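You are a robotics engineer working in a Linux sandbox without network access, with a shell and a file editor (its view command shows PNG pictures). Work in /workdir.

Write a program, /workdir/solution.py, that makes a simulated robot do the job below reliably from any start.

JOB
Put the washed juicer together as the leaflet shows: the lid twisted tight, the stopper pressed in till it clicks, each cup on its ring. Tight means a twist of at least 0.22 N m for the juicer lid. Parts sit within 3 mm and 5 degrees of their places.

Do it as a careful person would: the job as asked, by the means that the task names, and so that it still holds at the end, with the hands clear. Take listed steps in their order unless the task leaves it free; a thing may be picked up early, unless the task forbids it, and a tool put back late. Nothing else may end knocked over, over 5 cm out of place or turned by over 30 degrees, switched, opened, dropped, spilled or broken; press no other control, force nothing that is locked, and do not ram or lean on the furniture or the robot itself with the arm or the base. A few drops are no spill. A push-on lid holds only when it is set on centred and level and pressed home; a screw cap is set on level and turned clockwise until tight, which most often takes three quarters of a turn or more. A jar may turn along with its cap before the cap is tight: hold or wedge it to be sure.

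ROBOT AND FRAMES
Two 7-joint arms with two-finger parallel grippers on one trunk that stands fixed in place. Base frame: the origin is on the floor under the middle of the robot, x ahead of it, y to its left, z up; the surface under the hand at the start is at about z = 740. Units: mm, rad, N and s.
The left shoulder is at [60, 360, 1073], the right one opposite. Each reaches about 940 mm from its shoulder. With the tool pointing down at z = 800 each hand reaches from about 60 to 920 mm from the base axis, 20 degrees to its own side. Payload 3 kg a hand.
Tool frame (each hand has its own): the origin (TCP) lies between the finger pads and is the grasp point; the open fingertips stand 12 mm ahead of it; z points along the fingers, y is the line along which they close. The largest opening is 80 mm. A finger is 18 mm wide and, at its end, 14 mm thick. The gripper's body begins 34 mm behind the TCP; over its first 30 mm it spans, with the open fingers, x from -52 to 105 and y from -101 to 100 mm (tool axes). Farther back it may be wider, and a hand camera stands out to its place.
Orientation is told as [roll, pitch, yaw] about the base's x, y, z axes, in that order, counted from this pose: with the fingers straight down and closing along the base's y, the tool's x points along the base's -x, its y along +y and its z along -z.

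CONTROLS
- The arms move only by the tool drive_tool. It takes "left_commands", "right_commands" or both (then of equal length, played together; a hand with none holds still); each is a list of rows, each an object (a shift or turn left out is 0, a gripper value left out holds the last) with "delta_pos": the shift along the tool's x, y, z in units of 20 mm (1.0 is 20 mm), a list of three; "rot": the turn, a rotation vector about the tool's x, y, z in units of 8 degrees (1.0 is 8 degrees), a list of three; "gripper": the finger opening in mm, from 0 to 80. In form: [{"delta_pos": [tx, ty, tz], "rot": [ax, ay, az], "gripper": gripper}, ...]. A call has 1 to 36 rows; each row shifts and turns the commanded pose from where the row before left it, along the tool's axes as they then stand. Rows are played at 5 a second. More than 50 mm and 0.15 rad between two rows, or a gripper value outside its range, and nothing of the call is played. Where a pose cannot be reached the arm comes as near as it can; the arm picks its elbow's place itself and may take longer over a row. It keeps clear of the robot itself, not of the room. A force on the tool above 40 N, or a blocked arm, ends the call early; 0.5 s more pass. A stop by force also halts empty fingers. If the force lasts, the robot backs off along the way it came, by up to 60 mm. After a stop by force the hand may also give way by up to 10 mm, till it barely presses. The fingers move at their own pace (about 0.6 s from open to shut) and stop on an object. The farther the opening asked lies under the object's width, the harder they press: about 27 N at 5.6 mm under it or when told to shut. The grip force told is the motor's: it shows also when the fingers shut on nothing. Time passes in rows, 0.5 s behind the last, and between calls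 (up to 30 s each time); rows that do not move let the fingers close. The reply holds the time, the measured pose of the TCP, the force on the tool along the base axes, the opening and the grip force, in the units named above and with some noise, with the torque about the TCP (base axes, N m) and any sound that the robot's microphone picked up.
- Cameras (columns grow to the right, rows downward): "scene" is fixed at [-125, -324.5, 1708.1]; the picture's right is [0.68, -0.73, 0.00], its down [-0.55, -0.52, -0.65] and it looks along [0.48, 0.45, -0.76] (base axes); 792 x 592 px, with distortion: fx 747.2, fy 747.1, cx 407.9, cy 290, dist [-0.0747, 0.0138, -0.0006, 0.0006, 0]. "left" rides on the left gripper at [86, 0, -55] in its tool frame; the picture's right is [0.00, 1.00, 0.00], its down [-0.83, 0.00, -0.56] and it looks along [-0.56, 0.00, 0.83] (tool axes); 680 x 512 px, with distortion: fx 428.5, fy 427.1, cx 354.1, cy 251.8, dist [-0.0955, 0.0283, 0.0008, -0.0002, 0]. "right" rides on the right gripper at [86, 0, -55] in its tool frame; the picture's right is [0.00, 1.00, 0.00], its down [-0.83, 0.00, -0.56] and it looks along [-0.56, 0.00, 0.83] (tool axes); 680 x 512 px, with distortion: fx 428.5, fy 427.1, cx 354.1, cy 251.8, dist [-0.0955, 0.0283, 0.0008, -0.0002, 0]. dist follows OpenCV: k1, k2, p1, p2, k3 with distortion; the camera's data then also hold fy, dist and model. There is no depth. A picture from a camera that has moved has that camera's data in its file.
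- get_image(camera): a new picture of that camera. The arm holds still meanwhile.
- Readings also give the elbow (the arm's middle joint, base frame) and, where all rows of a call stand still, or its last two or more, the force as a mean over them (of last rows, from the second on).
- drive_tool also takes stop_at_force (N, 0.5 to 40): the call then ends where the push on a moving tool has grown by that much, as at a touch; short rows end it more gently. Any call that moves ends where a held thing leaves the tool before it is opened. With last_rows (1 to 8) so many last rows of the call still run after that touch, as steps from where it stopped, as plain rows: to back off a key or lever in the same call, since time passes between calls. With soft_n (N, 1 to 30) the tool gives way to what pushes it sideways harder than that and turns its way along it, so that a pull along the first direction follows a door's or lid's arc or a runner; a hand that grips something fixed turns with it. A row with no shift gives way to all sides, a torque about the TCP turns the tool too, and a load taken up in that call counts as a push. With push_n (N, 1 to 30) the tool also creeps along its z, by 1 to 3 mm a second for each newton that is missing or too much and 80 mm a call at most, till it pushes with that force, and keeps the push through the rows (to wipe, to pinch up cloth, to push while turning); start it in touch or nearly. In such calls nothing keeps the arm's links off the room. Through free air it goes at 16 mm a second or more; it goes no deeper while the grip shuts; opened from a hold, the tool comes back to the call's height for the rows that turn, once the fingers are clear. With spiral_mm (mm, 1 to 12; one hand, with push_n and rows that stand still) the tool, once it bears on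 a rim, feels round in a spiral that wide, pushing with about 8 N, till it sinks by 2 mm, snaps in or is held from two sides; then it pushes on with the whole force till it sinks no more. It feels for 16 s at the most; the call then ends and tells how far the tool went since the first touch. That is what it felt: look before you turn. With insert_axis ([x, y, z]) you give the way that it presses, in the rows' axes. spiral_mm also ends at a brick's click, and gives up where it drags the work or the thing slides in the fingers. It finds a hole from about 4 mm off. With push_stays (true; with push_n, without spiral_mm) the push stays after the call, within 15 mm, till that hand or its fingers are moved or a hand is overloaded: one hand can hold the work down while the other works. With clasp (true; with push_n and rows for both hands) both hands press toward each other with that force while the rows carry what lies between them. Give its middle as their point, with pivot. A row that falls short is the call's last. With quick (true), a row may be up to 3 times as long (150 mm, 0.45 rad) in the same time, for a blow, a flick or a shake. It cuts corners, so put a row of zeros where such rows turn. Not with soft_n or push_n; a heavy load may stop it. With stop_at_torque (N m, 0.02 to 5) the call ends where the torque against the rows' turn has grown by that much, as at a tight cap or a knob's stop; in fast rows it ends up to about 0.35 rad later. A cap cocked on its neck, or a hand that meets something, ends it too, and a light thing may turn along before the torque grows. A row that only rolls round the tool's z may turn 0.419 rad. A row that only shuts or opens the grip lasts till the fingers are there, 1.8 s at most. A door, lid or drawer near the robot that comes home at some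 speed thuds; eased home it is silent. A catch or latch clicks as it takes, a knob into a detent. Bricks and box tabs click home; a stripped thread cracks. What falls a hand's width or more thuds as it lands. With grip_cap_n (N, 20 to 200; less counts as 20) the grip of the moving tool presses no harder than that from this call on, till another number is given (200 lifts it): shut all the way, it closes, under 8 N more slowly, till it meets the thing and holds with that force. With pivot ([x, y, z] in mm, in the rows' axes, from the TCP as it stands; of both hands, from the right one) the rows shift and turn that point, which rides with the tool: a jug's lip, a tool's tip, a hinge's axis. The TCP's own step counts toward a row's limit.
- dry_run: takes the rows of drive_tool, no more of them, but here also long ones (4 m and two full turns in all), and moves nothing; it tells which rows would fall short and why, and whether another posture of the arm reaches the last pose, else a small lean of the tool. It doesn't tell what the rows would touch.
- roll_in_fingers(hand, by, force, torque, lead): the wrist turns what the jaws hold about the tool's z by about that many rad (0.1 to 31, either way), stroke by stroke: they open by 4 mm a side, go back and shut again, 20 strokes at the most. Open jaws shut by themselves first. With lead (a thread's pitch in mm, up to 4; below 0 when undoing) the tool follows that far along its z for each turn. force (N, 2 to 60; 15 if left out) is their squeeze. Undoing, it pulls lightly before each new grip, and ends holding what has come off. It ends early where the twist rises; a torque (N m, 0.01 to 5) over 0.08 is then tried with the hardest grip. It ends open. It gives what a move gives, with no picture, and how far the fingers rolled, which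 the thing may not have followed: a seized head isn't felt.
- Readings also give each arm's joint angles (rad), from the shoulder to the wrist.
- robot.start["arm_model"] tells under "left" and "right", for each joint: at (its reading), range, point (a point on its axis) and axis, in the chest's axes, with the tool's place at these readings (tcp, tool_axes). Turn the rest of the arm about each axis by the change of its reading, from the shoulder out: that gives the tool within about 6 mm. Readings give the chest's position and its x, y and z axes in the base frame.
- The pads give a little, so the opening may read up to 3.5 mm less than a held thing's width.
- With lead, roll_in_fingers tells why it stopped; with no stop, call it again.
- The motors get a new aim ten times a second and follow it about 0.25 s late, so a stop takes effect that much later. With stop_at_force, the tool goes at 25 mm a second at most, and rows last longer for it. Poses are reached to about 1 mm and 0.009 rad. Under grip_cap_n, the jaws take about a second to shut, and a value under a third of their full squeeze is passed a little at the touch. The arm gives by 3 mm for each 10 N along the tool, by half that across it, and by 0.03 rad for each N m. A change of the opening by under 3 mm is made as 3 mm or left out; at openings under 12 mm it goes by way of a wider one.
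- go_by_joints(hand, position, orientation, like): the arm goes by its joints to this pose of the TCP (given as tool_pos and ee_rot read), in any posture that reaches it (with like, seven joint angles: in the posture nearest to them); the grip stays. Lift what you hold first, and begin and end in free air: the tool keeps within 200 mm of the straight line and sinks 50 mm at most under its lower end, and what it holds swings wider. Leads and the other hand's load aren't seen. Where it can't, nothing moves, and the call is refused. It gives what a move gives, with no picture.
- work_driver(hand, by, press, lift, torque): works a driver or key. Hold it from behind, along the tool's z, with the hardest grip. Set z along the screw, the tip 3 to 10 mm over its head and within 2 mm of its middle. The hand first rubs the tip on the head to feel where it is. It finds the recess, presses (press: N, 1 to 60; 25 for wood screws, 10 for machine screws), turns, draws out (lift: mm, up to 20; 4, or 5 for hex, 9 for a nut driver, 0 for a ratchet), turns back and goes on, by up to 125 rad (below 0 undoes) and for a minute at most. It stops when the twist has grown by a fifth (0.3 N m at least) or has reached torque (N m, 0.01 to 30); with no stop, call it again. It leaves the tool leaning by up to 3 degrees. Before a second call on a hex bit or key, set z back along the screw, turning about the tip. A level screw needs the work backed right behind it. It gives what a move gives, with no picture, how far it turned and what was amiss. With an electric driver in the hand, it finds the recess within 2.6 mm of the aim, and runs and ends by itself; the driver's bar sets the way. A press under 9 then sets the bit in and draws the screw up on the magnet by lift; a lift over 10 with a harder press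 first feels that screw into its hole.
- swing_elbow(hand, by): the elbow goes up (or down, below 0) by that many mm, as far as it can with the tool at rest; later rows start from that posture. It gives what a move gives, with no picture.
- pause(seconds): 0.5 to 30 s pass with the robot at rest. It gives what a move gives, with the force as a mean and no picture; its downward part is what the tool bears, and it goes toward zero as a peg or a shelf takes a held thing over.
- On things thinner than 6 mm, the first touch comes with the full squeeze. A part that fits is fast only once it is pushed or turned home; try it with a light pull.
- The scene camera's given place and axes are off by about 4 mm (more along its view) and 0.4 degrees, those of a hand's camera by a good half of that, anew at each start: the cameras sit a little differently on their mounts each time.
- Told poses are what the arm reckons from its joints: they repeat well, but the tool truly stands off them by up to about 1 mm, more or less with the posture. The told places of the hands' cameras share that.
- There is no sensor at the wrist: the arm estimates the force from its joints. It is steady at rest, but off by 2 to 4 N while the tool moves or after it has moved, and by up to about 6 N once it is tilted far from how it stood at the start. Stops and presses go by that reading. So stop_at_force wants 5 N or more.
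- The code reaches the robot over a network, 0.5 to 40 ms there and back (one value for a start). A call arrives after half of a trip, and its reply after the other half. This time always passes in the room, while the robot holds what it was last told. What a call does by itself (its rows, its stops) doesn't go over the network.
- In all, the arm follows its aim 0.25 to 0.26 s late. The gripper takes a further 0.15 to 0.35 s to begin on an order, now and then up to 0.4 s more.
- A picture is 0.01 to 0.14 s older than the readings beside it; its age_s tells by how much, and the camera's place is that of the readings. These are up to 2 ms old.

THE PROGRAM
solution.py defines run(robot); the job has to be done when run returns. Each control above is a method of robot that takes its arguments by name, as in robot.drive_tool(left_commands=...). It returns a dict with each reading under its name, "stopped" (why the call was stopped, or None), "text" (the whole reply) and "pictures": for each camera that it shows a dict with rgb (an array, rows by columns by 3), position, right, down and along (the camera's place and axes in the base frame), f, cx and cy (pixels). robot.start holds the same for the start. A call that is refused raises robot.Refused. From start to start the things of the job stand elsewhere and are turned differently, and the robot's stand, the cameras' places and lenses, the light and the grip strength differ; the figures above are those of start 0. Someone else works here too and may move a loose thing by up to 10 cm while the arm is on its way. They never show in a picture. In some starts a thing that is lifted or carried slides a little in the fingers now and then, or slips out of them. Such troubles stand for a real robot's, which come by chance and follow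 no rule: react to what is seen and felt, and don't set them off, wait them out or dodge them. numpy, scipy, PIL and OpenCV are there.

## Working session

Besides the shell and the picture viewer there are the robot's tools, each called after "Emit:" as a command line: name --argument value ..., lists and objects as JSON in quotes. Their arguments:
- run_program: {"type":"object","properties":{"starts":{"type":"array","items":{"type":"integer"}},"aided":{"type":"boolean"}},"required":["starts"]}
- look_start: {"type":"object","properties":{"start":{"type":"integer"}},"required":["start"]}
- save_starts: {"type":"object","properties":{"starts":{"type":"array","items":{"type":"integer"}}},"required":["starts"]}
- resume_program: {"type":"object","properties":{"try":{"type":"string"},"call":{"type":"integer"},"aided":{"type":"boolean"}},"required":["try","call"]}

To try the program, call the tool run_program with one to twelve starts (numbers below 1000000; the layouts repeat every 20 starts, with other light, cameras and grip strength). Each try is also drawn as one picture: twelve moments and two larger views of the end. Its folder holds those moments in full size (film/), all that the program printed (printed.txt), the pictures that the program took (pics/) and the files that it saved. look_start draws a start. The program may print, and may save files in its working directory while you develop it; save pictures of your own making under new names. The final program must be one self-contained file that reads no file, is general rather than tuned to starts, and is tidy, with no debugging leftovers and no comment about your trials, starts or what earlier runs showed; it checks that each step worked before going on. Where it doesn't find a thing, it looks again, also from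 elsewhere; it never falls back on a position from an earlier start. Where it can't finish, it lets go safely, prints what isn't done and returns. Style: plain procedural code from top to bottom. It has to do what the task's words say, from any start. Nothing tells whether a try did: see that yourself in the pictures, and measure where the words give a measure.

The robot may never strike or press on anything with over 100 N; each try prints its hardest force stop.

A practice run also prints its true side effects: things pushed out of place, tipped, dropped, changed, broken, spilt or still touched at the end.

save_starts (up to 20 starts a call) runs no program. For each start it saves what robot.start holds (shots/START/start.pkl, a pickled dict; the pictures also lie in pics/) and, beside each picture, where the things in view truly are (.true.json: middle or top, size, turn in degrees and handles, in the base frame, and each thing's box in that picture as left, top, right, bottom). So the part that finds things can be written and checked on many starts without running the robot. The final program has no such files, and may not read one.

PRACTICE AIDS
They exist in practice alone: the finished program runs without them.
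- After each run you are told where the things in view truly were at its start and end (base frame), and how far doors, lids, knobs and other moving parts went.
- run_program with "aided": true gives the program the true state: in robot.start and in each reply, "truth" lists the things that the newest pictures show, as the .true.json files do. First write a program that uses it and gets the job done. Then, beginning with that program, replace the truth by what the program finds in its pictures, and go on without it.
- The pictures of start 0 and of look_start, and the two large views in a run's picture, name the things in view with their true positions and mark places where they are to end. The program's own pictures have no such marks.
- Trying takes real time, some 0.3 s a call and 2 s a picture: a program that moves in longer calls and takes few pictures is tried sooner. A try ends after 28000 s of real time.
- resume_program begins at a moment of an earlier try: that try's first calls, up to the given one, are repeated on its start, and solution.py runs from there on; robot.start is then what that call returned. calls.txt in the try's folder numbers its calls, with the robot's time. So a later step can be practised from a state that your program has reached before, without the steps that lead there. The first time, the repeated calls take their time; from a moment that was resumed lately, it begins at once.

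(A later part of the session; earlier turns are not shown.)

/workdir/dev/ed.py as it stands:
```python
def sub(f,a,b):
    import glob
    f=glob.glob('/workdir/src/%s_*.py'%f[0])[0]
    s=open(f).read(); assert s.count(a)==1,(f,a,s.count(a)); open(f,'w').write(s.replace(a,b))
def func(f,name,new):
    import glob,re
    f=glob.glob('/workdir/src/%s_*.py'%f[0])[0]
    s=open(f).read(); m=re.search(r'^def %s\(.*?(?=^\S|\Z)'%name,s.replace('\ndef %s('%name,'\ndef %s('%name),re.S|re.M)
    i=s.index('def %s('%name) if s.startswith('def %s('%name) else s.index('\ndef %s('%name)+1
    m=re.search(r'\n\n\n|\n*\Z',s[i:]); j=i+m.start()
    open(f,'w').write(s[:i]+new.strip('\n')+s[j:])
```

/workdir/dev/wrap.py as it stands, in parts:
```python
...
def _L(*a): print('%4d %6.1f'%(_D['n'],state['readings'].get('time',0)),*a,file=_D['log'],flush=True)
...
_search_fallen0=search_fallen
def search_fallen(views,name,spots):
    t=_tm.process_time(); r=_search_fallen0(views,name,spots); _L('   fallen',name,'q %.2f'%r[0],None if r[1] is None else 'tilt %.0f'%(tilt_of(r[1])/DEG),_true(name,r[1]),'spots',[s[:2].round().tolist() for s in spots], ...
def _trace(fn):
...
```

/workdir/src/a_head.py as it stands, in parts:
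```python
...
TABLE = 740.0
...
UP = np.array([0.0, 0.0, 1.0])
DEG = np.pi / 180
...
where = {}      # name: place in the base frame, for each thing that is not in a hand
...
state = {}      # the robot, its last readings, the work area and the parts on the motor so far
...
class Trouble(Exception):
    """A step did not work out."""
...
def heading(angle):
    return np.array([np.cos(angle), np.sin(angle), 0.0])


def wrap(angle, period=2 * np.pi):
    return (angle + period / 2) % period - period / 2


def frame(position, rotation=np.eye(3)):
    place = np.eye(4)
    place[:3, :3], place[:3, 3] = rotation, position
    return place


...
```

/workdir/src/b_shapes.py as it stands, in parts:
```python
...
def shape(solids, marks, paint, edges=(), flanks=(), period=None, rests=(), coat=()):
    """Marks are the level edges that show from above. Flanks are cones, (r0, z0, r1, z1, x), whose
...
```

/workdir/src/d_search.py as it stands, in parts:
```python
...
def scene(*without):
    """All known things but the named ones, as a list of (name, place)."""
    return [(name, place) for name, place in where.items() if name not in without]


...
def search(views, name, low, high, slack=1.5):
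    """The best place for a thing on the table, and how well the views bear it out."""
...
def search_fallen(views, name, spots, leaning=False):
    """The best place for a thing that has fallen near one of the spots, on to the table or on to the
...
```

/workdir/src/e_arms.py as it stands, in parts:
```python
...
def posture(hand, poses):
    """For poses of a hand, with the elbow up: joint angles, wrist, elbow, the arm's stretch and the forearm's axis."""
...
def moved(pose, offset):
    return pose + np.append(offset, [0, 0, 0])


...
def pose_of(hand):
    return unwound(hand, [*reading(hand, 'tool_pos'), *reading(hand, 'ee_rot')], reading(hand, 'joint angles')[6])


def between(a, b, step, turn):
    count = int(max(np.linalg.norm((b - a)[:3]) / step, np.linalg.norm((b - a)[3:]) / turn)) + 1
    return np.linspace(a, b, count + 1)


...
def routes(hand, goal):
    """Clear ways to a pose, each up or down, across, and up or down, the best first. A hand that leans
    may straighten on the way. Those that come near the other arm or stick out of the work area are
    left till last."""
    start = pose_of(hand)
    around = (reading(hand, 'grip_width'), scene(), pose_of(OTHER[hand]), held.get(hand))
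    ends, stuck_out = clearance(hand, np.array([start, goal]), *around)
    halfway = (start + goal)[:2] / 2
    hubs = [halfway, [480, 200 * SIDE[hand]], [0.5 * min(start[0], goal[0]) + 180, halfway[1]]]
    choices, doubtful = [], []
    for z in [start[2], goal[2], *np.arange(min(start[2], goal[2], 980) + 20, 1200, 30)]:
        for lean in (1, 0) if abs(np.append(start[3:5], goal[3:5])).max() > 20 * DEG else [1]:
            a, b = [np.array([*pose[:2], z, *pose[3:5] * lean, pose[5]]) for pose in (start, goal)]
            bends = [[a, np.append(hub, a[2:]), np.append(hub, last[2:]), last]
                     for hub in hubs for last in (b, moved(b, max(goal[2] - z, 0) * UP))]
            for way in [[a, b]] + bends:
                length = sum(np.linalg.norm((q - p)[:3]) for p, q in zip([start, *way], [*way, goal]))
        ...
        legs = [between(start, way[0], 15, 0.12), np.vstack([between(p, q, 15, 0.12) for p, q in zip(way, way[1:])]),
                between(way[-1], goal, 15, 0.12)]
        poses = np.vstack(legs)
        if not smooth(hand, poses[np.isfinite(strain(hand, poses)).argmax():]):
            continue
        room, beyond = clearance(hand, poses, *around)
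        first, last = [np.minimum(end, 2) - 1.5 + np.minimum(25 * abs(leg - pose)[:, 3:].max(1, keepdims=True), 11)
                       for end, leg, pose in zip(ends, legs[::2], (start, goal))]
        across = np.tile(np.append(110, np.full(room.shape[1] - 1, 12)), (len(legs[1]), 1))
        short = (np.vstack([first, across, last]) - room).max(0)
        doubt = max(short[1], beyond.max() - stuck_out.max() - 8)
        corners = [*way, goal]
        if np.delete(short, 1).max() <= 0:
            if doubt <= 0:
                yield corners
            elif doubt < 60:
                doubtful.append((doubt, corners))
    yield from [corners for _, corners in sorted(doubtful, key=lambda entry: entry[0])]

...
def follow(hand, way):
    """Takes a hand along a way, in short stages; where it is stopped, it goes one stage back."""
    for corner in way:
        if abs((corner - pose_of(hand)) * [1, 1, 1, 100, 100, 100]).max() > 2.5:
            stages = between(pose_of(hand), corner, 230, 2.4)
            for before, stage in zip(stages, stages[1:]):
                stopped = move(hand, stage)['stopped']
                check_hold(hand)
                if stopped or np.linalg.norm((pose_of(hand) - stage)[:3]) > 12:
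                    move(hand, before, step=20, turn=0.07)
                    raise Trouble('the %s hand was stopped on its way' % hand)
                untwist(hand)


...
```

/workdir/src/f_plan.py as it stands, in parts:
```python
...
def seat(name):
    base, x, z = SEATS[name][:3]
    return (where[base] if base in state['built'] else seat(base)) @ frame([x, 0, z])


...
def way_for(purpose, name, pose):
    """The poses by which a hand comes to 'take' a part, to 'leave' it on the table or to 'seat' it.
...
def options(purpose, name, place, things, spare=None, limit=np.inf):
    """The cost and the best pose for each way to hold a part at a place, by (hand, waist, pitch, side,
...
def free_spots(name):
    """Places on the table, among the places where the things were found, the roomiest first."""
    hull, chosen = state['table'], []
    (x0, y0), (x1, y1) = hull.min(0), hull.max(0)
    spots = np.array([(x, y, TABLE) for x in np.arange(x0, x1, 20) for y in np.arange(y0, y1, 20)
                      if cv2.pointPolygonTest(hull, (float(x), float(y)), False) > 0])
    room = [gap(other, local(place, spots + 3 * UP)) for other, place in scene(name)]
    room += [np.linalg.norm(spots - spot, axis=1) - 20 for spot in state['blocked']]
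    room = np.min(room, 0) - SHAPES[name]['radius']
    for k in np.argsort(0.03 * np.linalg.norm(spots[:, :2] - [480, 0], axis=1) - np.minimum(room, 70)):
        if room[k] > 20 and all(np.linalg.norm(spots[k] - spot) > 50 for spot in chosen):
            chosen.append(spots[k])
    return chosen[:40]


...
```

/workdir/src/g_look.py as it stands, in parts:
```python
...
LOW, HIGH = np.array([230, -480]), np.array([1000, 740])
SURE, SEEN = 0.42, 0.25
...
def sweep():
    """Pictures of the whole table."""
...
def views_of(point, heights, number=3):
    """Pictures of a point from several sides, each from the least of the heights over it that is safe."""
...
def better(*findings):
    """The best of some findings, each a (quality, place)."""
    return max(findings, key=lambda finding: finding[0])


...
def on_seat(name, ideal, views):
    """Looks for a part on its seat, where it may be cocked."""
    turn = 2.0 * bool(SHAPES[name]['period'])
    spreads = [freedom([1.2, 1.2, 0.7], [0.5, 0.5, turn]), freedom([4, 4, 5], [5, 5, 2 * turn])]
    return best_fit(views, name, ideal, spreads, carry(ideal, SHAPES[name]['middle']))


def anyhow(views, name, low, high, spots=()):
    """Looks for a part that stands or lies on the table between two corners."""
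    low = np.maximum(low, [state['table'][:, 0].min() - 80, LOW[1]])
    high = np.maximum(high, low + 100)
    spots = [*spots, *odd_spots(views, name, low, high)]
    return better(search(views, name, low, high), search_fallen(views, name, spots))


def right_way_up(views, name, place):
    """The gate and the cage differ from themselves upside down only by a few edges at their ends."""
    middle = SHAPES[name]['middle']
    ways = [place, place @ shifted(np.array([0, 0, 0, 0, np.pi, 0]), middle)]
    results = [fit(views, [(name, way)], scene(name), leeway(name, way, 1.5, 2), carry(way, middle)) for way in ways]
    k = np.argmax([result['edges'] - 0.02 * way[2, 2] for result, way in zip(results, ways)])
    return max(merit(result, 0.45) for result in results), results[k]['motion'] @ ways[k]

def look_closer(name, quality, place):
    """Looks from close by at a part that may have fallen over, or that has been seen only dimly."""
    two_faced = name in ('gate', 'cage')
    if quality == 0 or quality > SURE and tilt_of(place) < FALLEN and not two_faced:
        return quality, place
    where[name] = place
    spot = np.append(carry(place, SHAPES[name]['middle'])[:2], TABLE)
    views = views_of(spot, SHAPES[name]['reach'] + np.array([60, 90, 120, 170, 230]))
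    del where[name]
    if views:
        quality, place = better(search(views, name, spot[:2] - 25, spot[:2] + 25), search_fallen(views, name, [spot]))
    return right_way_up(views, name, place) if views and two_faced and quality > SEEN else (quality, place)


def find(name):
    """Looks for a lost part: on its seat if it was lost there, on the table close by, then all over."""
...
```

```bash
cd /workdir/dev; export OMP_NUM_THREADS=1 OPENBLAS_NUM_THREADS=1; cat > t72.py <<'E'
from rv import *
import re
W={4:552,5:552,6:552,10:552,13:552,14:552,16:552,17:552,1:652,8:652,0:702}
rows=[]
for d in sorted(glob.glob('/workdir/runs/0[34]*')):
    try: t=open(d+'/log.txt').read()
    except: continue
    s=int(d.split('start')[-1]); wall=W.get(s%20,602); last={}; mx=(-999,)
    for m in re.finditer(r'(\d+) +\S+ +\. (\w) (\d+) (\[.*?\]) (\[.*?\]) F.* el (\d+) ey (\S+) q13 (\[.*?\]) (J?)(.*)',t):
        h={'l':'left','r':'right'}[m[2]]; p=np.array(eval(m[4])+[a*DEG for a in eval(m[5])]); q=eval(m[8]); j=posture(h,p)[0]
        if h in last and not m[9] and int(m[3])>0:
            p0,q0,j0=last[h]; rows.append((d[-12:],int(m[1]),h,q[1]-q0[1],j[0]-j0[0],j[4]-j0[4],min(j[5],j0[5]),wrap(j[6]-j0[6]),int(m[6]),int(m[7])))
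        last[h]=(p,q,j)
        if h=='left' and int(m[7])-wall>mx[0]: mx=(int(m[7])-wall,int(m[1]),int(m[6]),p[:3].round().tolist(),(p[3:]/DEG).round().tolist())
    if mx[0]>-150: print(d[-12:],mx,'leant' in t)
a=np.array([r[3:] for r in rows])
for lo,hi in((0,.45),(.45,.6),(.6,.9),(.9,1.3),(1.3,3)):
    k=(a[:,3]>lo)&(a[:,3]<=hi)&(abs(a[:,1:3]).max(1)>.1); X=a[k][:,[1,2,4]]; c=np.linalg.lstsq(X,a[k,0],rcond=None)[0]
    print(lo,hi,k.sum(),c.round(2),'resid',(a[k,0]-X@c).std().round(2),'max dq5',abs(a[k,2]).max().round(2))
print([ (r[0],r[1],r[2],round(r[3],2),round(r[5],2),round(r[6],2)) for r in rows if abs(r[3])>.5])
E
python t72.py
```

```text
/031_start66 (-149, 702, 27, [608.0, 483.0, 945.0], [0.0, 28.0, -60.0]) False
/031_start67 (-100, 89, 202, [504.0, 139.0, 1002.0], [0.0, -4.0, -51.0]) True
033_start110 (-149, 684, 44, [528.0, 468.0, 803.0], [-1.0, 55.0, -45.0]) False
035_start136 (-145, 185, 33, [758.0, 394.0, 808.0], [-0.0, -0.0, -30.0]) False
035_start137 (-139, 387, 160, [612.0, 41.0, 974.0], [-0.0, -15.0, -80.0]) False
039_start213 (-148, 97, 46, [730.0, 354.0, 780.0], [-0.0, -0.0, -57.0]) False
039_start217 (-147, 453, 148, [611.0, 41.0, 975.0], [0.0, -15.0, -79.0]) False
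040_start213 (-123, 949, 5, [335.0, 260.0, 1075.0], [-0.0, -5.0, -42.0]) True
041_start223 (-108, 245, 198, [598.0, 190.0, 859.0], [1.0, -41.0, -61.0]) True
041_start224 (-143, 107, 38, [582.0, 386.0, 780.0], [-0.0, 0.0, 4.0]) False
041_start226 (-149, 110, 29, [619.0, 258.0, 843.0], [-0.0, 61.0, 45.0]) False
0 0.45 167 [0.25 0.04 0.03] resid 0.13 max dq5 2.56
0.45 0.6 352 [ 0.55  0.04 -0.04] resid 0.15 max dq5 2.85
0.6 0.9 1837 [ 0.41  0.09 -0.  ] resid 0.12 max dq5 2.53
0.9 1.3 2343 [0.47 0.04 0.02] resid 0.09 max dq5 2.1
1.3 3 457 [ 0.39 -0.16  0.22] resid 0.04 max dq5 1.03
[('/031_start61', 205, 'right', 0.8, np.float64(0.0), np.float64(0.93)), ('/031_start61', 442, 'left', 0.6, np.float64(-0.28), np.float64(0.84)), ('/031_start61', 546, 'left', 0.55, np.float64(-0.0), np.float64(0.87)), ('/031_start63', 123, 'right', 0.68, np.float64(-0.0), np.float64(0.95)), ('/031_start63', 132, 'right', -0.66, np.float64(0.0), np.float64(0.91)), ('/031_start63', 154, 'right', 0.73, np.float64(0.0), np.float64(0.95)), ('/031_start66', 163, 'right', 0.68, np.float64(0.0), np.float64(0.94)), ('/031_start66', 383, 'right', 0.52, np.float64(-0.29), np.float64(0.9)), ('/031_start67', 168, 'right', 0.67, np.float64(-0.0), np.float64(0.9)), ('/031_start67', 260, 'left', 0.72, np.float64(-0.01), np.float64(0.93)), ('/031_start67', 559, 'right', 0.5, np.float64(0.47), np.float64(0.89)), ('/031_start72', 116, 'left', 0.57, np.float64(0.31), np.float64(0.5)), ('/031_start85', 130, 'right', -0.53, np.float64(-0.97), np.float64(0.92)), ('/031_start85', 192, 'right', 0.51, np.float64(-0.0), np.float64(0.95)), ('034_start124', 650, 'right', 1.01, np.float64(2.15), np.float64(0.63)), ('034_start131', 535, 'right', 0.8, np.float64(2.11), np.float64(0.54)), ('035_start140', 417, 'left', -0.55, np.float64(0.4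), np.float64(0.58)), ('039_start212', 562, 'left', -0.6, np.float64(-0.53), np.float64(0.78)), ('039_start212', 589, 'left', 0.72, np.float64(0.55), np.float64(0.69)), ('039_start218', 444, 'right', 0.68, np.float64(1.19), np.float64(0.74)), ('040_start213', 483, 'left', 0.84, np.float64(-0.48), np.float64(0.72)), ('040_start213', 532, 'left', 0.84, np.float64(-0.5), np.float64(0.63)), ('040_start213', 582, 'left', 0.52, np.float64(0.03), np.float64(0.5)), ('040_start213', 760, 'left', 0.67, np.float64(-0.48), np.float64(1.01)), ('040_start213', 954, 'left', 0.71, np.float64(-0.06), np.float64(0.87)), ('040_start219', 452, 'right', -0.96, np.float64(0.49), np.float64(1.41)), ('040_start219', 467, 'right', 0.54, np.float64(-0.62), np.float64(0.85)), ('041_start222', 138, 'right', -0.55, np.float64(-2.1), np.float64(1.24)), ('041_start223', 90, 'left', 0.58, np.float64(2.0), np.float64(0.72)), ('041_start223', 196, 'left', 0.62, np.float64(-0.93), np.float64(0.56)), ('041_start223', 245, 'left', 0.67, np.float64(1.62), np.float64(0.48)), ('041_start223', 246, 'left', -0.69, np.float64(-1.61), np.float64(0.48)), ('041_start224', 203, 'left', 0.78, np.float64(-1.69), np.float64(0.45)), ('041_start226', 451, 'left', -1.15, np.float64(1.78), np.float64(1.3)), ('041_start226', 465, 'left', 0.98, np.float64(-1.3), np.float64(1.1)), ('041_start227', 219, 'left', -0.94, np.float64(0.98), np.float64(1.02)), ('041_start227', 233, 'left', 0.83, np.float64(-1.15), np.float64(1.01))]
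```

```bash
cd /workdir/dev; export OMP_NUM_THREADS=1 OPENBLAS_NUM_THREADS=1; cat > _e.py <<'E'
from ed import *
sub('e','''    """Takes a hand along a way, in short stages; where it is stopped, it goes one stage back."""''',
'''    """Takes a hand along a way, in stages that are the shorter the more the forearm has to roll. Where
    it is stopped, it goes one stage back."""''')
sub('e','''            stages = between(pose_of(hand), corner, 230, 2.4)
''','''            stages = between(pose_of(hand), corner, 230, 2.4)
            roll = np.ptp(posture(hand, between(stages[0], corner, 30, 0.15))[0][:, 4])
            stages = np.linspace(stages[0], corner, max(len(stages), int(roll / 0.6) + 2))
''')
sub('e','''    halfway = (start + goal)[:2] / 2
''','''    margins = [110, 12, min(12, *ends[:, 2] - 3)] + [12] * len(where)
    halfway = (start + goal)[:2] / 2
''')
sub('e','''        across = np.tile(np.append(110, np.full(room.shape[1] - 1, 12)), (len(legs[1]), 1))
        short = (np.vstack([first, across, last]) - room).max(0)
''','''        short = (np.vstack([first, *[margins] * len(legs[1]), last]) - room).max(0)
''')
sub('f','''        if room[k] > 20 and all(''','''        if room[k] > np.clip(room.max() - 15, 4, 20) and all(''')
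sub('g','''    return better(search(views, name, low, high), search_fallen(views, name, spots))
''','''    return better(search(views, name, low, high), search_fallen(views, name, spots))


def or_leaning(finding, views, name, spots):
    """A finding or, if it is not sure, a clearly better one of the part leaning on something near one of the spots."""
    if finding[0] >= SURE:
        return finding
    leaning = search_fallen(views, name, spots, leaning=True)
    return leaning if leaning[0] > max(finding[0] + 0.1, 0.33) else finding
''')
sub('g','''    if views:
        quality, place = better(search(views, name, spot[:2] - 25, spot[:2] + 25), search_fallen(views, name, [spot]))
''','''    if views:
        flat = better(search(views, name, spot[:2] - 25, spot[:2] + 25), search_fallen(views, name, [spot]))
        quality, place = or_leaning(flat, views, name, [spot])
''')
E
python _e.py; grep -n "def find" -A22 ../src/g_*.py; grep -n 'hopper' ../runs/026_start57/log.txt | tail -12 | cut -c1-200
```

```text
121:def find(name):
122-    """Looks for a lost part: on its seat if it was lost there, on the table close by, then all over."""
123-    near, goal, views, best = state['lost'][name], seat(name), [], (0.0, None)
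124-    if near[2] > TABLE + 4 and np.linalg.norm((near - goal[:3, 3])[:2]) < 80:
125-        seen = views_of(goal[:3, 3], (130, 180, 230))
126-        best = better(*[on_seat(name, frame(lift * UP) @ goal, seen) for lift in (0, 12, 25, 38)])
127-    if best[0] < SURE:
128-        below = np.append(near[:2], TABLE)
129-        views = views_of(below, (200, 270, 345))
130-        best = better(best, look_closer(name, *anyhow(views, name, near[:2] - 170, near[:2] + 170, [below])))
131-    if best[0] < SURE:
132-        best = better(best, look_closer(name, *anyhow(views + sweep(), name, LOW, HIGH)))
133-    if best[0] < SEEN:
134-        raise Trouble('the %s is not to be seen' % name)
135-    where[name] = best[1]
136-    del state['lost'][name]
137-
138-
139-def lose(name):
140-    state['lost'][name] = carry(where.pop(name), SHAPES[name]['middle'] * [1, 1, 0])
141-
142-
143-def note_wall(views):
650: 613 1091.1 ===== _drop hopper 100.0 35.0
651: 613 1091.1 take hopper ('right', (41.5, 3, 9, 42.9), -20, 1, 0)
652: 613 1091.1 reach_for hopper right
657: 618 1097.0    fit hopper q 0.85 moved [0.5, 0.1, -0.5] yaw 0.0 tilt 0.0 ERR [-0.2, 0.3, 0.0] yaw 0.0 truetilt 0 age 0
660: 621 1101.6    fit hopper q 0.65 moved [-0.1, -0.1, -0.3] yaw 0.0 tilt 0.0 ERR [-0.4, 0.2, 0.2] yaw 0.0 truetilt 0 age 0
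665: 626 1108.6 !!! take the hopper is not in the right hand
```

```bash
cd /workdir/dev; cat drill.py build.py; cat rep.sh; cat stats.py
```

```text
# ================= practice: let parts drop on purpose in the course of the job
_take1=take
def take(name,key,pose):
    _take1(name,key,pose); hand=key[0]
    if 'todo' not in _D:
        x=int(abs(state['robot'].start['right_tool_pos'][0])*10); _D['R']=np.random.default_rng(x+_SEED)
        _D['todo']=[str(n) for n in _D['R'].choice(_DRILL,_COUNT,replace=False)]; print('drops',_D['todo'])
    if name in _D['todo']:
        _D['todo'].remove(name); R=_D['R']; p=pose_of(hand); goal=moved(p,[0,0,R.uniform(50,130)])
        goal[4]+=R.uniform(15,35)*DEG*(-1 if p[4]>0.3 else 1); goal[:2]+=unit(where['motor'][:2,3]-p[:2])*R.uniform(0,30)
        if _SEED>=100:
            for k in range(300):
                g=carry(where['motor'],np.array([R.uniform(-110,110),R.choice([-1,1])*R.uniform(85,130),0])); g[2]=TABLE+5
                if g[0]<where['motor'][0,3] or min(gap(o,local(q,g)) for o,q in scene())<20: continue
                P=unwound(hand,[[g[0],g[1],z,0,pt*DEG,y*DEG] for z in range(770,1000,15) for y in (0,180,90,-90) for pt in (0,20)])
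                ok=(clearance(hand,P,reading(hand,'grip_width')+25,scene(),pose_of(OTHER[hand]),held[hand])[0].min(1)>8)&(strain(hand,P)<200)
                if ok.any(): goal=P[ok.argmax()]; break
        try: travel(hand,goal)
        except Trouble:
            if hand not in held: raise
        act('drive_tool',**{hand+'_commands':[{'gripper':min(reading(hand,'grip_width')+25,80)},{},{},{}]})
        _L('!!! DROPPED',name); check_hold(hand)
"""build.py [final] | [stop=TAG] [resume=RUN:TAG]"""
import sys,glob,pickle
src=''.join(open(f).read() for f in sorted(glob.glob('/workdir/src/[a-z]_*.py')))
o=dict(a.split('=',1) for a in sys.argv[1:] if '=' in a)
if 'final' not in sys.argv:
    src+="\n_TRACE=[f for f in 'take set_aside move_on_table line_up lower turn_in_auger twist reach_for let_go press_seal check_seated touch_top recover find travel shove put_down'.split() if f in globals()]\n_STOP=%r\n"%o.get('stop')
    if 'resume' in o:
        run,tag=o['resume'].split(':'); d=glob.glob('/workdir/runs/%s*'%run)[0]; s=pickle.load(open(d+'/dbg.pkl','rb'))['snaps'][tag]
        src+='import pickle\n_RESUME=%r\n_RESUME_STATE=pickle.loads(%r)\n'%(tag,pickle.dumps(s)); print('resume',d,'call',s['n'])
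    else: src+='_RESUME=None\n'
    src+=open('/workdir/dev/wrap.py').read()
    if 'drill' in o: src+='_DRILL=%r\n_SEED=%d\n_COUNT=%d\n'%(o['drill'].split(','),int(o.get('seed',0)),int(o.get('count',1)))+open('/workdir/dev/drill%s.py'%('2' if 'topple' in sys.argv else '')).read()
open('/workdir/solution.py','w').write(src.rstrip()+'\n'); compile(src,'s','exec'); print(len(src.split('\n')),'lines')
#!/bin/bash
cd /workdir; date
for r in runs/$1_start*; do echo "== $r ey $(grep -E '\. l ' $r/log.txt | grep -oE ' ey -?[0-9]+' | awk '{print $2}' | sort -n | tail -1)"; grep -E '!!!|leant' $r/log.txt | cut -c1-170 | head -12; echo "dry refusals $(grep -c 'dry run' $r/log.txt)"; done; cd dev; python tries.py $1
"""fit qualities and errors by context and part"""
import sys,glob,re,collections,numpy as np
S=collections.defaultdict(list)
for pat in sys.argv[1:]:
  for f in sorted(glob.glob('/workdir/runs/%s*/log.txt'%pat)):
    ctx='';k=0
    for l in open(f):
        w=l.split()
        if len(w)>2 and w[2] in('line_up','reach_for','check_seated','set_aside','find','let_go'): ctx=w[2];k=0
        m=re.search(r'fit ([a-z ]+) q (\S+) moved \[(.*?)\] yaw (\S+) tilt (\S+) ERR \[(.*?)\] yaw (\S+) truetilt (\S+) age (\d+)',l)
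        if m:
            k+=1
            if int(m[9])==0: S[(ctx+(str(min(k,2)) if ctx=='reach_for' else ''),m[1])].append((float(m[2]),*eval(m[6]),float(m[5])-float(m[8]),f.split('/')[-2]+':'+w[0]))
for key in sorted(S):
    if key[0] in('find','let_go','set_aside'): continue
    a=np.array([r[:5] for r in S[key]]); e=np.linalg.norm(a[:,1:4]-np.median(a[:,1:4],0),axis=1)
    print('%-13s %-10s n %3d q min %.2f p10 %.2f med %.2f | err med %s p90 %.1f max %.1f %s | dtilt max %.1f'%(*key,len(a),a[:,0].min(),np.percentile(a[:,0],10),np.median(a[:,0]),np.median(a[:,1:4],0).round(1),np.percentile(e,90),e.max(),S[key][e.argmax()][5],abs(a[:,4]).max()))
```

```bash
cd /workdir/dev; export OMP_NUM_THREADS=1 OPENBLAS_NUM_THREADS=1; cat > _e.py <<'E'
from ed import *
func('g','find','''def find(name):
    """Looks for a lost part: on its seat if it was lost there, on the table close by, caught on the
    juicer, then all over the table."""
    near, goal, best = state['lost'][name], seat(name), (0.0, None)
    at_seat = near[2] > TABLE + 4 and np.linalg.norm((near - goal[:3, 3])[:2]) < 110
    seat_views = views_of(goal[:3, 3], (130, 180, 230)) if at_seat else []
    if seat_views:
        best = better(*[on_seat(name, frame(lift * UP) @ goal, seat_views) for lift in (0, 12, 25, 38)])
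    if best[0] < SURE:
        below = np.append(near[:2], TABLE)
        views = views_of(below, (200, 270, 345))
        best = better(best, look_closer(name, *anyhow(views, name, near[:2] - 170, near[:2] + 170, [below])))
        around = [0 * UP] + [25 * heading(angle) for angle in np.arange(0, 360, 60) * DEG]
        caught = [goal[:3, 3] + aside + lift * UP for aside in around for lift in (4, 24, 44)]
        best = or_leaning(best, seat_views, name, caught)
    if best[0] < SURE:
        best = better(best, look_closer(name, *anyhow(views + sweep(), name, LOW, HIGH)))
    if best[0] < SEEN:
        raise Trouble('the %s is not to be seen' % name)
    where[name] = best[1]
    del state['lost'][name]
''')
sub('g','''    if finding[0] >= SURE:
        return finding''','''    if finding[0] >= SURE or not views:
        return finding''')
s=open('wrap.py').read().replace("def search_fallen(views,name,spots):","def search_fallen(views,name,spots,**k):").replace("r=_search_fallen0(views,name,spots); _L('   fallen',name,","r=_search_fallen0(views,name,spots,**k); _L('   fallen',name,k,").replace("for s in spots],'cpu","for s in spots[:5]],'cpu"); open('wrap.py','w').write(s)
s=open('drill.py').read().replace("        if _SEED>=100:","""        if _SEED>=200:
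            seats=options('seat',name,seat(name),scene(name)); goal=way_for('seat',name,seats[key][1])[0] if key in seats else goal
            goal=moved(goal,R.uniform(10,35)*heading(R.uniform(0,7))+R.uniform(0,25)*UP)
        elif _SEED>=100:"""); open('drill.py','w').write(s)
E
python _e.py; cd ..; python dev/build.py "drill=seal,cage,strainer,auger,lid,hopper,pusher" seed=200 count=2; cd dev; timeout 550 python fake.py 20 21 22 23 2>&1 | tail -8
```

```text
1984 lines
20 bow:l6 sea:l53 cag:l83 str:l26 aug:l74 lid:l22 RELAY( gat:l12 ->[542, -75]) gat:r19 sto:l121 hop:r6 pus:l24 pul:r35 jui:l39 [The juicer is put together.] l0/280 r0/270 rows 1387 14s
21 bow:l5 sea:l84 cag:l72 str:l32 aug:l73 lid:r6 RELAY( gat:l5 ->[382, -88]) gat:r45 sto:l189 hop:r26 pus:l24 pul:r35 jui:l38 [The juicer is put together.] l0/270 r0/280 rows 1442 12s
22 bow:l9 sea:l294 cag:l10 str:l12 aug:l24 lid:r6 RELAY( gat:r16 ->[631, -166]) gat:r11 sto:l74 hop:r12 pus:r13 pul:r41 jui:l43 [The juicer is put together.] l0/269 r4/280 rows 1473 12s
23 bow:l7 sea:r67 cag:l49 str:l30 aug:r45 lid:r46 gat:r20 RELAY( sto:l53 ->[597, 270]) sto:l22 hop:r9 pus:r18 pul:r38 jui:l38 [The juicer is put together.] l0/280 r0/270 rows 1387 15s
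```

Emit:
run_program --starts '[228,229,230,231,232,233]' --aided true

```text
start 228: the program ran to its end; ended at 374 s after 215 calls; force stops 0; side effects: none; picture: runs/042_start228/film.png
truly, at the start (base frame, mm): juicer motor middle [655.0, 97.0, 803.0], turned -88.0 degrees; juicer bowl middle [821.0, 393.0, 765.0], turned 0.0 degrees; shaft seal middle [479.0, 172.0, 746.0], turned -111.0 degrees; sweeper cage middle [538.0, 336.0, 767.0], turned -156.0 degrees; juice strainer middle [409.0, 536.0, 772.0], turned 94.0 degrees; juicer auger middle [489.0, -52.0, 777.0], turned 144.0 degrees; feed hopper middle [670.0, -340.0, 762.0], turned -155.0 degrees; food pusher middle [531.0, -148.0, 784.0], turned -12.0 degrees; pulp gate middle [415.0, 186.0, 756.0], turned -77.0 degrees; juice cup middle [542.0, 489.0, 778.0], turned 154.0 degrees; pulp cup middle [512.0, -338.0, 778.0], turned 75.0 degrees; juicer lid middle [653.0, -164.0, 787.0], turned 78.0 degrees; spout stopper middle [539.0, 43.0, 752.0], turned -1.0 degrees; stopper block middle [485.0, 100.0, 749.0], turned -90.0 degrees
truly, at the end (base frame, mm): juicer motor middle [655.0, 97.0, 803.0], turned -88.0 degrees; juicer bowl middle [652.0, 99.0, 860.0], turned -88.0 degrees; shaft seal middle [656.0, 96.0, 842.0], turned -62.0 degrees; sweeper cage middle [765.0, 27.0, 773.0], turned -31.0 degrees; juice strainer middle [409.0, 536.0, 772.0], turned 94.0 degrees; juicer auger middle [489.0, -52.0, 777.0], turned 144.0 degrees; feed hopper middle [670.0, -340.0, 762.0], turned -155.0 degrees; food pusher middle [531.0, -148.0, 784.0], turned -12.0 degrees; pulp gate middle [415.0, 186.0, 756.0], turned -77.0 degrees; juice cup middle [542.0, 489.0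, 778.0], turned 154.0 degrees; pulp cup middle [512.0, -338.0, 778.0], turned 75.0 degrees; juicer lid middle [653.0, -164.0, 787.0], turned 78.0 degrees; spout stopper middle [539.0, 43.0, 752.0], turned -1.0 degrees
Trouble: the bowl is not where it was
drops ['cage', 'strainer']
Trouble: the cage is not in the left hand
Trouble: no hand can get at the cage
Trouble: no hand can get at the cage
Trouble: no hand can get at the cage
Trouble: no hand can get at the cage
Trouble: no hand can get at the cage
Trouble: no hand can get at the cage
Trouble: no hand can get at the cage
Not done: put the cage on, put the strainer on, put the auger on, put the lid on, twist the lid tight, put the gate on, put the stopper on, press the stopper in, put the hopper on, put the pusher on, put the pulp cup on, put the juice cup on
calls 215 looks 42 cpu 233

start 229: the program ran to its end; ended at 1233 s after 976 calls; force stops 0; side effects: none; picture: runs/042_start229/film.png
truly, at the start (base frame, mm): juicer motor middle [697.0, 72.0, 803.0], turned -76.0 degrees; juicer bowl middle [831.0, 360.0, 765.0], turned 114.0 degrees; shaft seal middle [468.0, 16.0, 746.0], turned -164.0 degrees; sweeper cage middle [568.0, 375.0, 767.0], turned 175.0 degrees; juice strainer middle [459.0, 152.0, 772.0], turned -151.0 degrees; juicer auger middle [536.0, -112.0, 777.0], turned -163.0 degrees; feed hopper middle [861.0, -345.0, 762.0], turned 118.0 degrees; food pusher middle [504.0, -245.0, 784.0], turned 131.0 degrees; pulp gate middle [544.0, 208.0, 756.0], turned 97.0 degrees; juice cup middle [644.0, 495.0, 778.0], turned 156.0 degrees; pulp cup middle [608.0, -332.0, 778.0], turned 34.0 degrees; juicer lid middle [678.0, -171.0, 787.0], turned 2.0 degrees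; spout stopper middle [662.0, 264.0, 752.0], turned 1.0 degrees; stopper block middle [535.0, 50.0, 749.0], turned -90.0 degrees
truly, at the end (base frame, mm): juicer motor middle [697.0, 72.0, 803.0], turned -76.0 degrees; juicer bowl middle [693.0, 74.0, 860.0], turned -73.0 degrees; sweeper cage middle [696.0, 72.0, 866.0], turned -155.0 degrees; juice strainer middle [697.0, 74.0, 871.0], turned -165.0 degrees; juicer auger middle [697.0, 72.0, 885.0], turned 169.0 degrees; feed hopper middle [696.0, 73.0, 980.0], turned 44.0 degrees; food pusher middle [696.0, 72.0, 971.0], turned 143.0 degrees; pulp gate middle [721.0, -6.0, 864.0], turned 107.0 degrees; juice cup middle [673.0, 169.0, 785.0], turned -55.0 degrees; pulp cup middle [721.0, -24.0, 785.0], turned -101.0 degrees; juicer lid middle [697.0, 73.0, 922.0], turned -161.0 degrees; spout stopper middle [672.0, 157.0, 865.0], turned 6.0 degrees
drops ['hopper', 'strainer']
Trouble: the seal does not go on to its seat
Trouble: the cage is not in the left hand
Trouble: the strainer is not where it was
Trouble: the strainer is not in the left hand
Trouble: the hopper is not in the right hand
Trouble: no clear way for the left hand
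Trouble: the hopper is not in the left hand
Trouble: no clear way for the left hand
The juicer is put together.
calls 976 looks 139 cpu 251

start 230: the program ran to its end; ended at 489 s after 313 calls; force stops 0; side effects: none; picture: runs/042_start230/film.png
truly, at the start (base frame, mm): juicer motor middle [530.0, 7.0, 803.0], turned -89.0 degrees; juicer bowl middle [573.0, 289.0, 765.0], turned -87.0 degrees; shaft seal middle [311.0, 32.0, 746.0], turned 117.0 degrees; sweeper cage middle [337.0, 246.0, 767.0], turned 93.0 degrees; juice strainer middle [342.0, 380.0, 772.0], turned 44.0 degrees; juicer auger middle [348.0, -95.0, 777.0], turned 61.0 degrees; feed hopper middle [369.0, -196.0, 762.0], turned 178.0 degrees; food pusher middle [496.0, -426.0, 784.0], turned 33.0 degrees; pulp gate middle [636.0, 6.0, 756.0], turned -37.0 degrees; juice cup middle [527.0, 469.0, 778.0], turned -78.0 degrees; pulp cup middle [387.0, -446.0, 778.0], turned -82.0 degrees; juicer lid middle [514.0, -277.0, 787.0], turned 153.0 degrees; spout stopper middle [347.0, 85.0, 752.0], turned -12.0 degrees; juicer leaflet middle [767.0, 21.0, 873.0], turned -91.0 degrees; stopper block middle [385.0, 0.0, 749.0], turned -90.0 degrees
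truly, at the end (base frame, mm): juicer motor middle [530.0, 7.0, 803.0], turned -89.0 degrees; juicer bowl middle [526.0, 9.0, 860.0], turned -88.0 degrees; shaft seal middle [529.0, 6.0, 842.0], turned 72.0 degrees; sweeper cage middle [530.0, 6.0, 866.0], turned 49.0 degrees; juice strainer middle [529.0, 9.0, 907.0], turned 109.0 degrees; juicer auger middle [348.0, -95.0, 777.0], turned 61.0 degrees; feed hopper middle [369.0, -196.0, 762.0], turned 178.0 degrees; food pusher middle [496.0, -426.0, 784.0], turned 33.0 degrees; pulp gate middle [451.0, 234.0, 756.0], turned -30.0 degrees; juice cup middle [527.0, 469.0, 778.0], turned -78.0 degrees; pulp cup middle [387.0, -446.0, 778.0], turned -82.0 degrees; juicer lid middle [514.0, -277.0, 787.0], turned 153.0 degrees; spout stopper middle [347.0, 85.0, 752.0], turned -12.0 degrees
drops ['strainer', 'pusher']
Trouble: the seal is not in the right hand
Trouble: the strainer is not in the left hand
Trouble: no hand can get at the strainer
Trouble: no hand can get at the strainer
Trouble: no hand can get at the strainer
Trouble: no hand can get at the strainer
Trouble: no hand can get at the strainer
Trouble: no hand can get at the strainer
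Trouble: no hand can get at the strainer
Not done: put the strainer on, put the auger on, put the lid on, twist the lid tight, put the gate on, put the stopper on, press the stopper in, put the hopper on, put the pusher on, put the pulp cup on, put the juice cup on
calls 313 looks 53 cpu 222

start 231: the program ran to its end; ended at 618 s after 408 calls; force stops 0; side effects: none; picture: runs/042_start231/film.png
truly, at the start (base frame, mm): juicer motor middle [568.0, 36.0, 803.0], turned -91.0 degrees; juicer bowl middle [581.0, 318.0, 765.0], turned -72.0 degrees; shaft seal middle [372.0, 114.0, 746.0], turned 92.0 degrees; sweeper cage middle [394.0, 245.0, 767.0], turned -93.0 degrees; juice strainer middle [377.0, 491.0, 772.0], turned -93.0 degrees; juicer auger middle [370.0, -207.0, 777.0], turned 86.0 degrees; feed hopper middle [678.0, -345.0, 762.0], turned 167.0 degrees; food pusher middle [466.0, -180.0, 784.0], turned 32.0 degrees; pulp gate middle [665.0, 122.0, 756.0], turned -126.0 degrees; juice cup middle [496.0, 518.0, 778.0], turned 13.0 degrees; pulp cup middle [497.0, -353.0, 778.0], turned 30.0 degrees; juicer lid middle [619.0, -187.0, 787.0], turned -101.0 degrees; spout stopper middle [411.0, -32.0, 752.0], turned -171.0 degrees; juicer leaflet middle [813.0, 125.0, 873.0], turned -84.0 degrees; stopper block middle [435.0, 50.0, 749.0], turned -90.0 degrees
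truly, at the end (base frame, mm): juicer motor middle [571.0, 37.0, 803.0], turned -91.0 degrees; juicer bowl middle [567.0, 39.0, 860.0], turned -90.0 degrees; shaft seal middle [559.0, 17.0, 845.0], turned 59.0 degrees; sweeper cage middle [394.0, 245.0, 767.0], turned -93.0 degrees; juice strainer middle [377.0, 491.0, 772.0], turned -93.0 degrees; juicer auger middle [370.0, -207.0, 777.0], turned 86.0 degrees; feed hopper middle [678.0, -345.0, 762.0], turned 167.0 degrees; food pusher middle [466.0, -180.0, 784.0], turned 32.0 degrees; pulp gate middle [665.0, 122.0, 756.0], turned -126.0 degrees; juice cup middle [496.0, 518.0, 778.0], turned 13.0 degrees; pulp cup middle [497.0, -353.0, 778.0], turned 30.0 degrees; juicer lid middle [619.0, -187.0, 787.0], turned -101.0 degrees; spout stopper middle [411.0, -32.0, 752.0], turned -171.0 degrees
Trouble: the bowl is not in the left hand
drops ['lid', 'seal']
Trouble: the seal is not in the right hand
Trouble: the seal is not in the left hand
Trouble: something is in the way to the seal
Trouble: something is in the way to the seal
Trouble: something is in the way to the seal
Trouble: something is in the way to the seal
Trouble: the seal is not in the left hand
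Trouble: something is in the way to the seal
Not done: put the seal on, press the seal down, put the cage on, put the strainer on, put the auger on, put the lid on, twist the lid tight, put the gate on, put the stopper on, press the stopper in, put the hopper on, put the pusher on, put the pulp cup on, put the juice cup on
calls 408 looks 64 cpu 596

start 232: the program ran to its end; ended at 682 s after 427 calls; force stops 0; side effects: none; picture: runs/042_start232/film.png
truly, at the start (base frame, mm): juicer motor middle [741.0, 106.0, 803.0], turned -90.0 degrees; juicer bowl middle [936.0, 383.0, 765.0], turned -88.0 degrees; shaft seal middle [492.0, -86.0, 746.0], turned -62.0 degrees; sweeper cage middle [547.0, 223.0, 767.0], turned -130.0 degrees; juice strainer middle [576.0, 469.0, 772.0], turned 89.0 degrees; juicer auger middle [650.0, -151.0, 777.0], turned 88.0 degrees; feed hopper middle [661.0, -402.0, 762.0], turned 139.0 degrees; food pusher middle [545.0, -158.0, 784.0], turned -3.0 degrees; pulp gate middle [569.0, -80.0, 756.0], turned -158.0 degrees; juice cup middle [613.0, 364.0, 778.0], turned -129.0 degrees; pulp cup middle [760.0, -289.0, 778.0], turned -100.0 degrees; juicer lid middle [780.0, -169.0, 787.0], turned 79.0 degrees; spout stopper middle [595.0, -261.0, 752.0], turned 78.0 degrees; stopper block middle [585.0, 50.0, 749.0], turned -90.0 degrees; juicer leaflet middle [968.0, -26.0, 873.0], turned -93.0 degrees
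truly, at the end (base frame, mm): juicer motor middle [741.0, 106.0, 803.0], turned -90.0 degrees; juicer bowl middle [737.0, 109.0, 860.0], turned -90.0 degrees; shaft seal middle [741.0, 106.0, 842.0], turned -48.0 degrees; sweeper cage middle [840.0, 118.0, 785.0], turned -54.0 degrees; juice strainer middle [576.0, 469.0, 772.0], turned 89.0 degrees; juicer auger middle [650.0, -151.0, 777.0], turned 88.0 degrees; feed hopper middle [661.0, -402.0, 762.0], turned 139.0 degrees; food pusher middle [545.0, -158.0, 784.0], turned -3.0 degrees; pulp gate middle [569.0, -80.0, 756.0], turned -158.0 degrees; juice cup middle [613.0, 364.0, 778.0], turned -129.0 degrees; pulp cup middle [760.0, -289.0, 778.0], turned -100.0 degrees; juicer lid middle [780.0, -169.0, 787.0], turned 79.0 degrees; spout stopper middle [595.0, -261.0, 752.0], turned 78.0 degrees
drops ['cage', 'pusher']
Trouble: the cage is not in the left hand
Trouble: something is in the way to the cage
Trouble: the cage is not where it was
Trouble: no hand can get at the cage
Trouble: no hand can get at the cage
Trouble: no hand can get at the cage
Trouble: no hand can get at the cage
Trouble: no hand can get at the cage
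Not done: put the cage on, put the strainer on, put the auger on, put the lid on, twist the lid tight, put the gate on, put the stopper on, press the stopper in, put the hopper on, put the pusher on, put the pulp cup on, put the juice cup on
calls 427 looks 90 cpu 1181

start 233: the program ran to its end; ended at 856 s after 633 calls; force stops 0; side effects: none; picture: runs/042_start233/film.png
truly, at the start (base frame, mm): juicer motor middle [520.0, 0.0, 803.0], turned -90.0 degrees; juicer bowl middle [691.0, 330.0, 765.0], turned -174.0 degrees; shaft seal middle [323.0, 257.0, 746.0], turned -173.0 degrees; sweeper cage middle [483.0, 238.0, 767.0], turned -130.0 degrees; juice strainer middle [372.0, 415.0, 772.0], turned 128.0 degrees; juicer auger middle [339.0, 78.0, 777.0], turned 115.0 degrees; feed hopper middle [500.0, -383.0, 762.0], turned 110.0 degrees; food pusher middle [648.0, -377.0, 784.0], turned -26.0 degrees; pulp gate middle [304.0, 153.0, 756.0], turned -103.0 degrees; juice cup middle [503.0, 364.0, 778.0], turned -119.0 degrees; pulp cup middle [368.0, -144.0, 778.0], turned 175.0 degrees; juicer lid middle [526.0, -243.0, 787.0], turned -167.0 degrees; spout stopper middle [617.0, -74.0, 752.0], turned 102.0 degrees; juicer leaflet middle [773.0, 33.0, 873.0], turned -92.0 degrees; stopper block middle [385.0, 0.0, 749.0], turned -90.0 degrees
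truly, at the end (base frame, mm): juicer motor middle [520.0, 0.0, 803.0], turned -90.0 degrees; juicer bowl middle [517.0, 3.0, 860.0], turned -91.0 degrees; sweeper cage middle [521.0, -1.0, 866.0], turned 178.0 degrees; juice strainer middle [521.0, -1.0, 871.0], turned 75.0 degrees; juicer auger middle [520.0, 0.0, 885.0], turned 90.0 degrees; feed hopper middle [500.0, -383.0, 762.0], turned 110.0 degrees; food pusher middle [648.0, -377.0, 784.0], turned -26.0 degrees; pulp gate middle [304.0, 153.0, 756.0], turned -103.0 degrees; juice cup middle [503.0, 364.0, 778.0], turned -119.0 degrees; pulp cup middle [368.0, -144.0, 778.0], turned 175.0 degrees; juicer lid middle [641.0, -40.0, 781.0], turned -105.0 degrees; spout stopper middle [624.0, -203.0, 752.0], turned 87.0 degrees; juicer leaflet middle [779.0, 34.0, 873.0], turned -91.0 degrees
drops ['lid', 'strainer']
Trouble: the seal is not in the right hand
Trouble: the strainer is not in the left hand
Trouble: the lid is not in the right hand
Trouble: something is in the way to the lid
Trouble: something is in the way to the lid
Trouble: the lid is not where it was
Trouble: the lid is not to be seen
Trouble twice: the lid is not to be seen
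stopped at None
calls 633 looks 123 cpu 753
```

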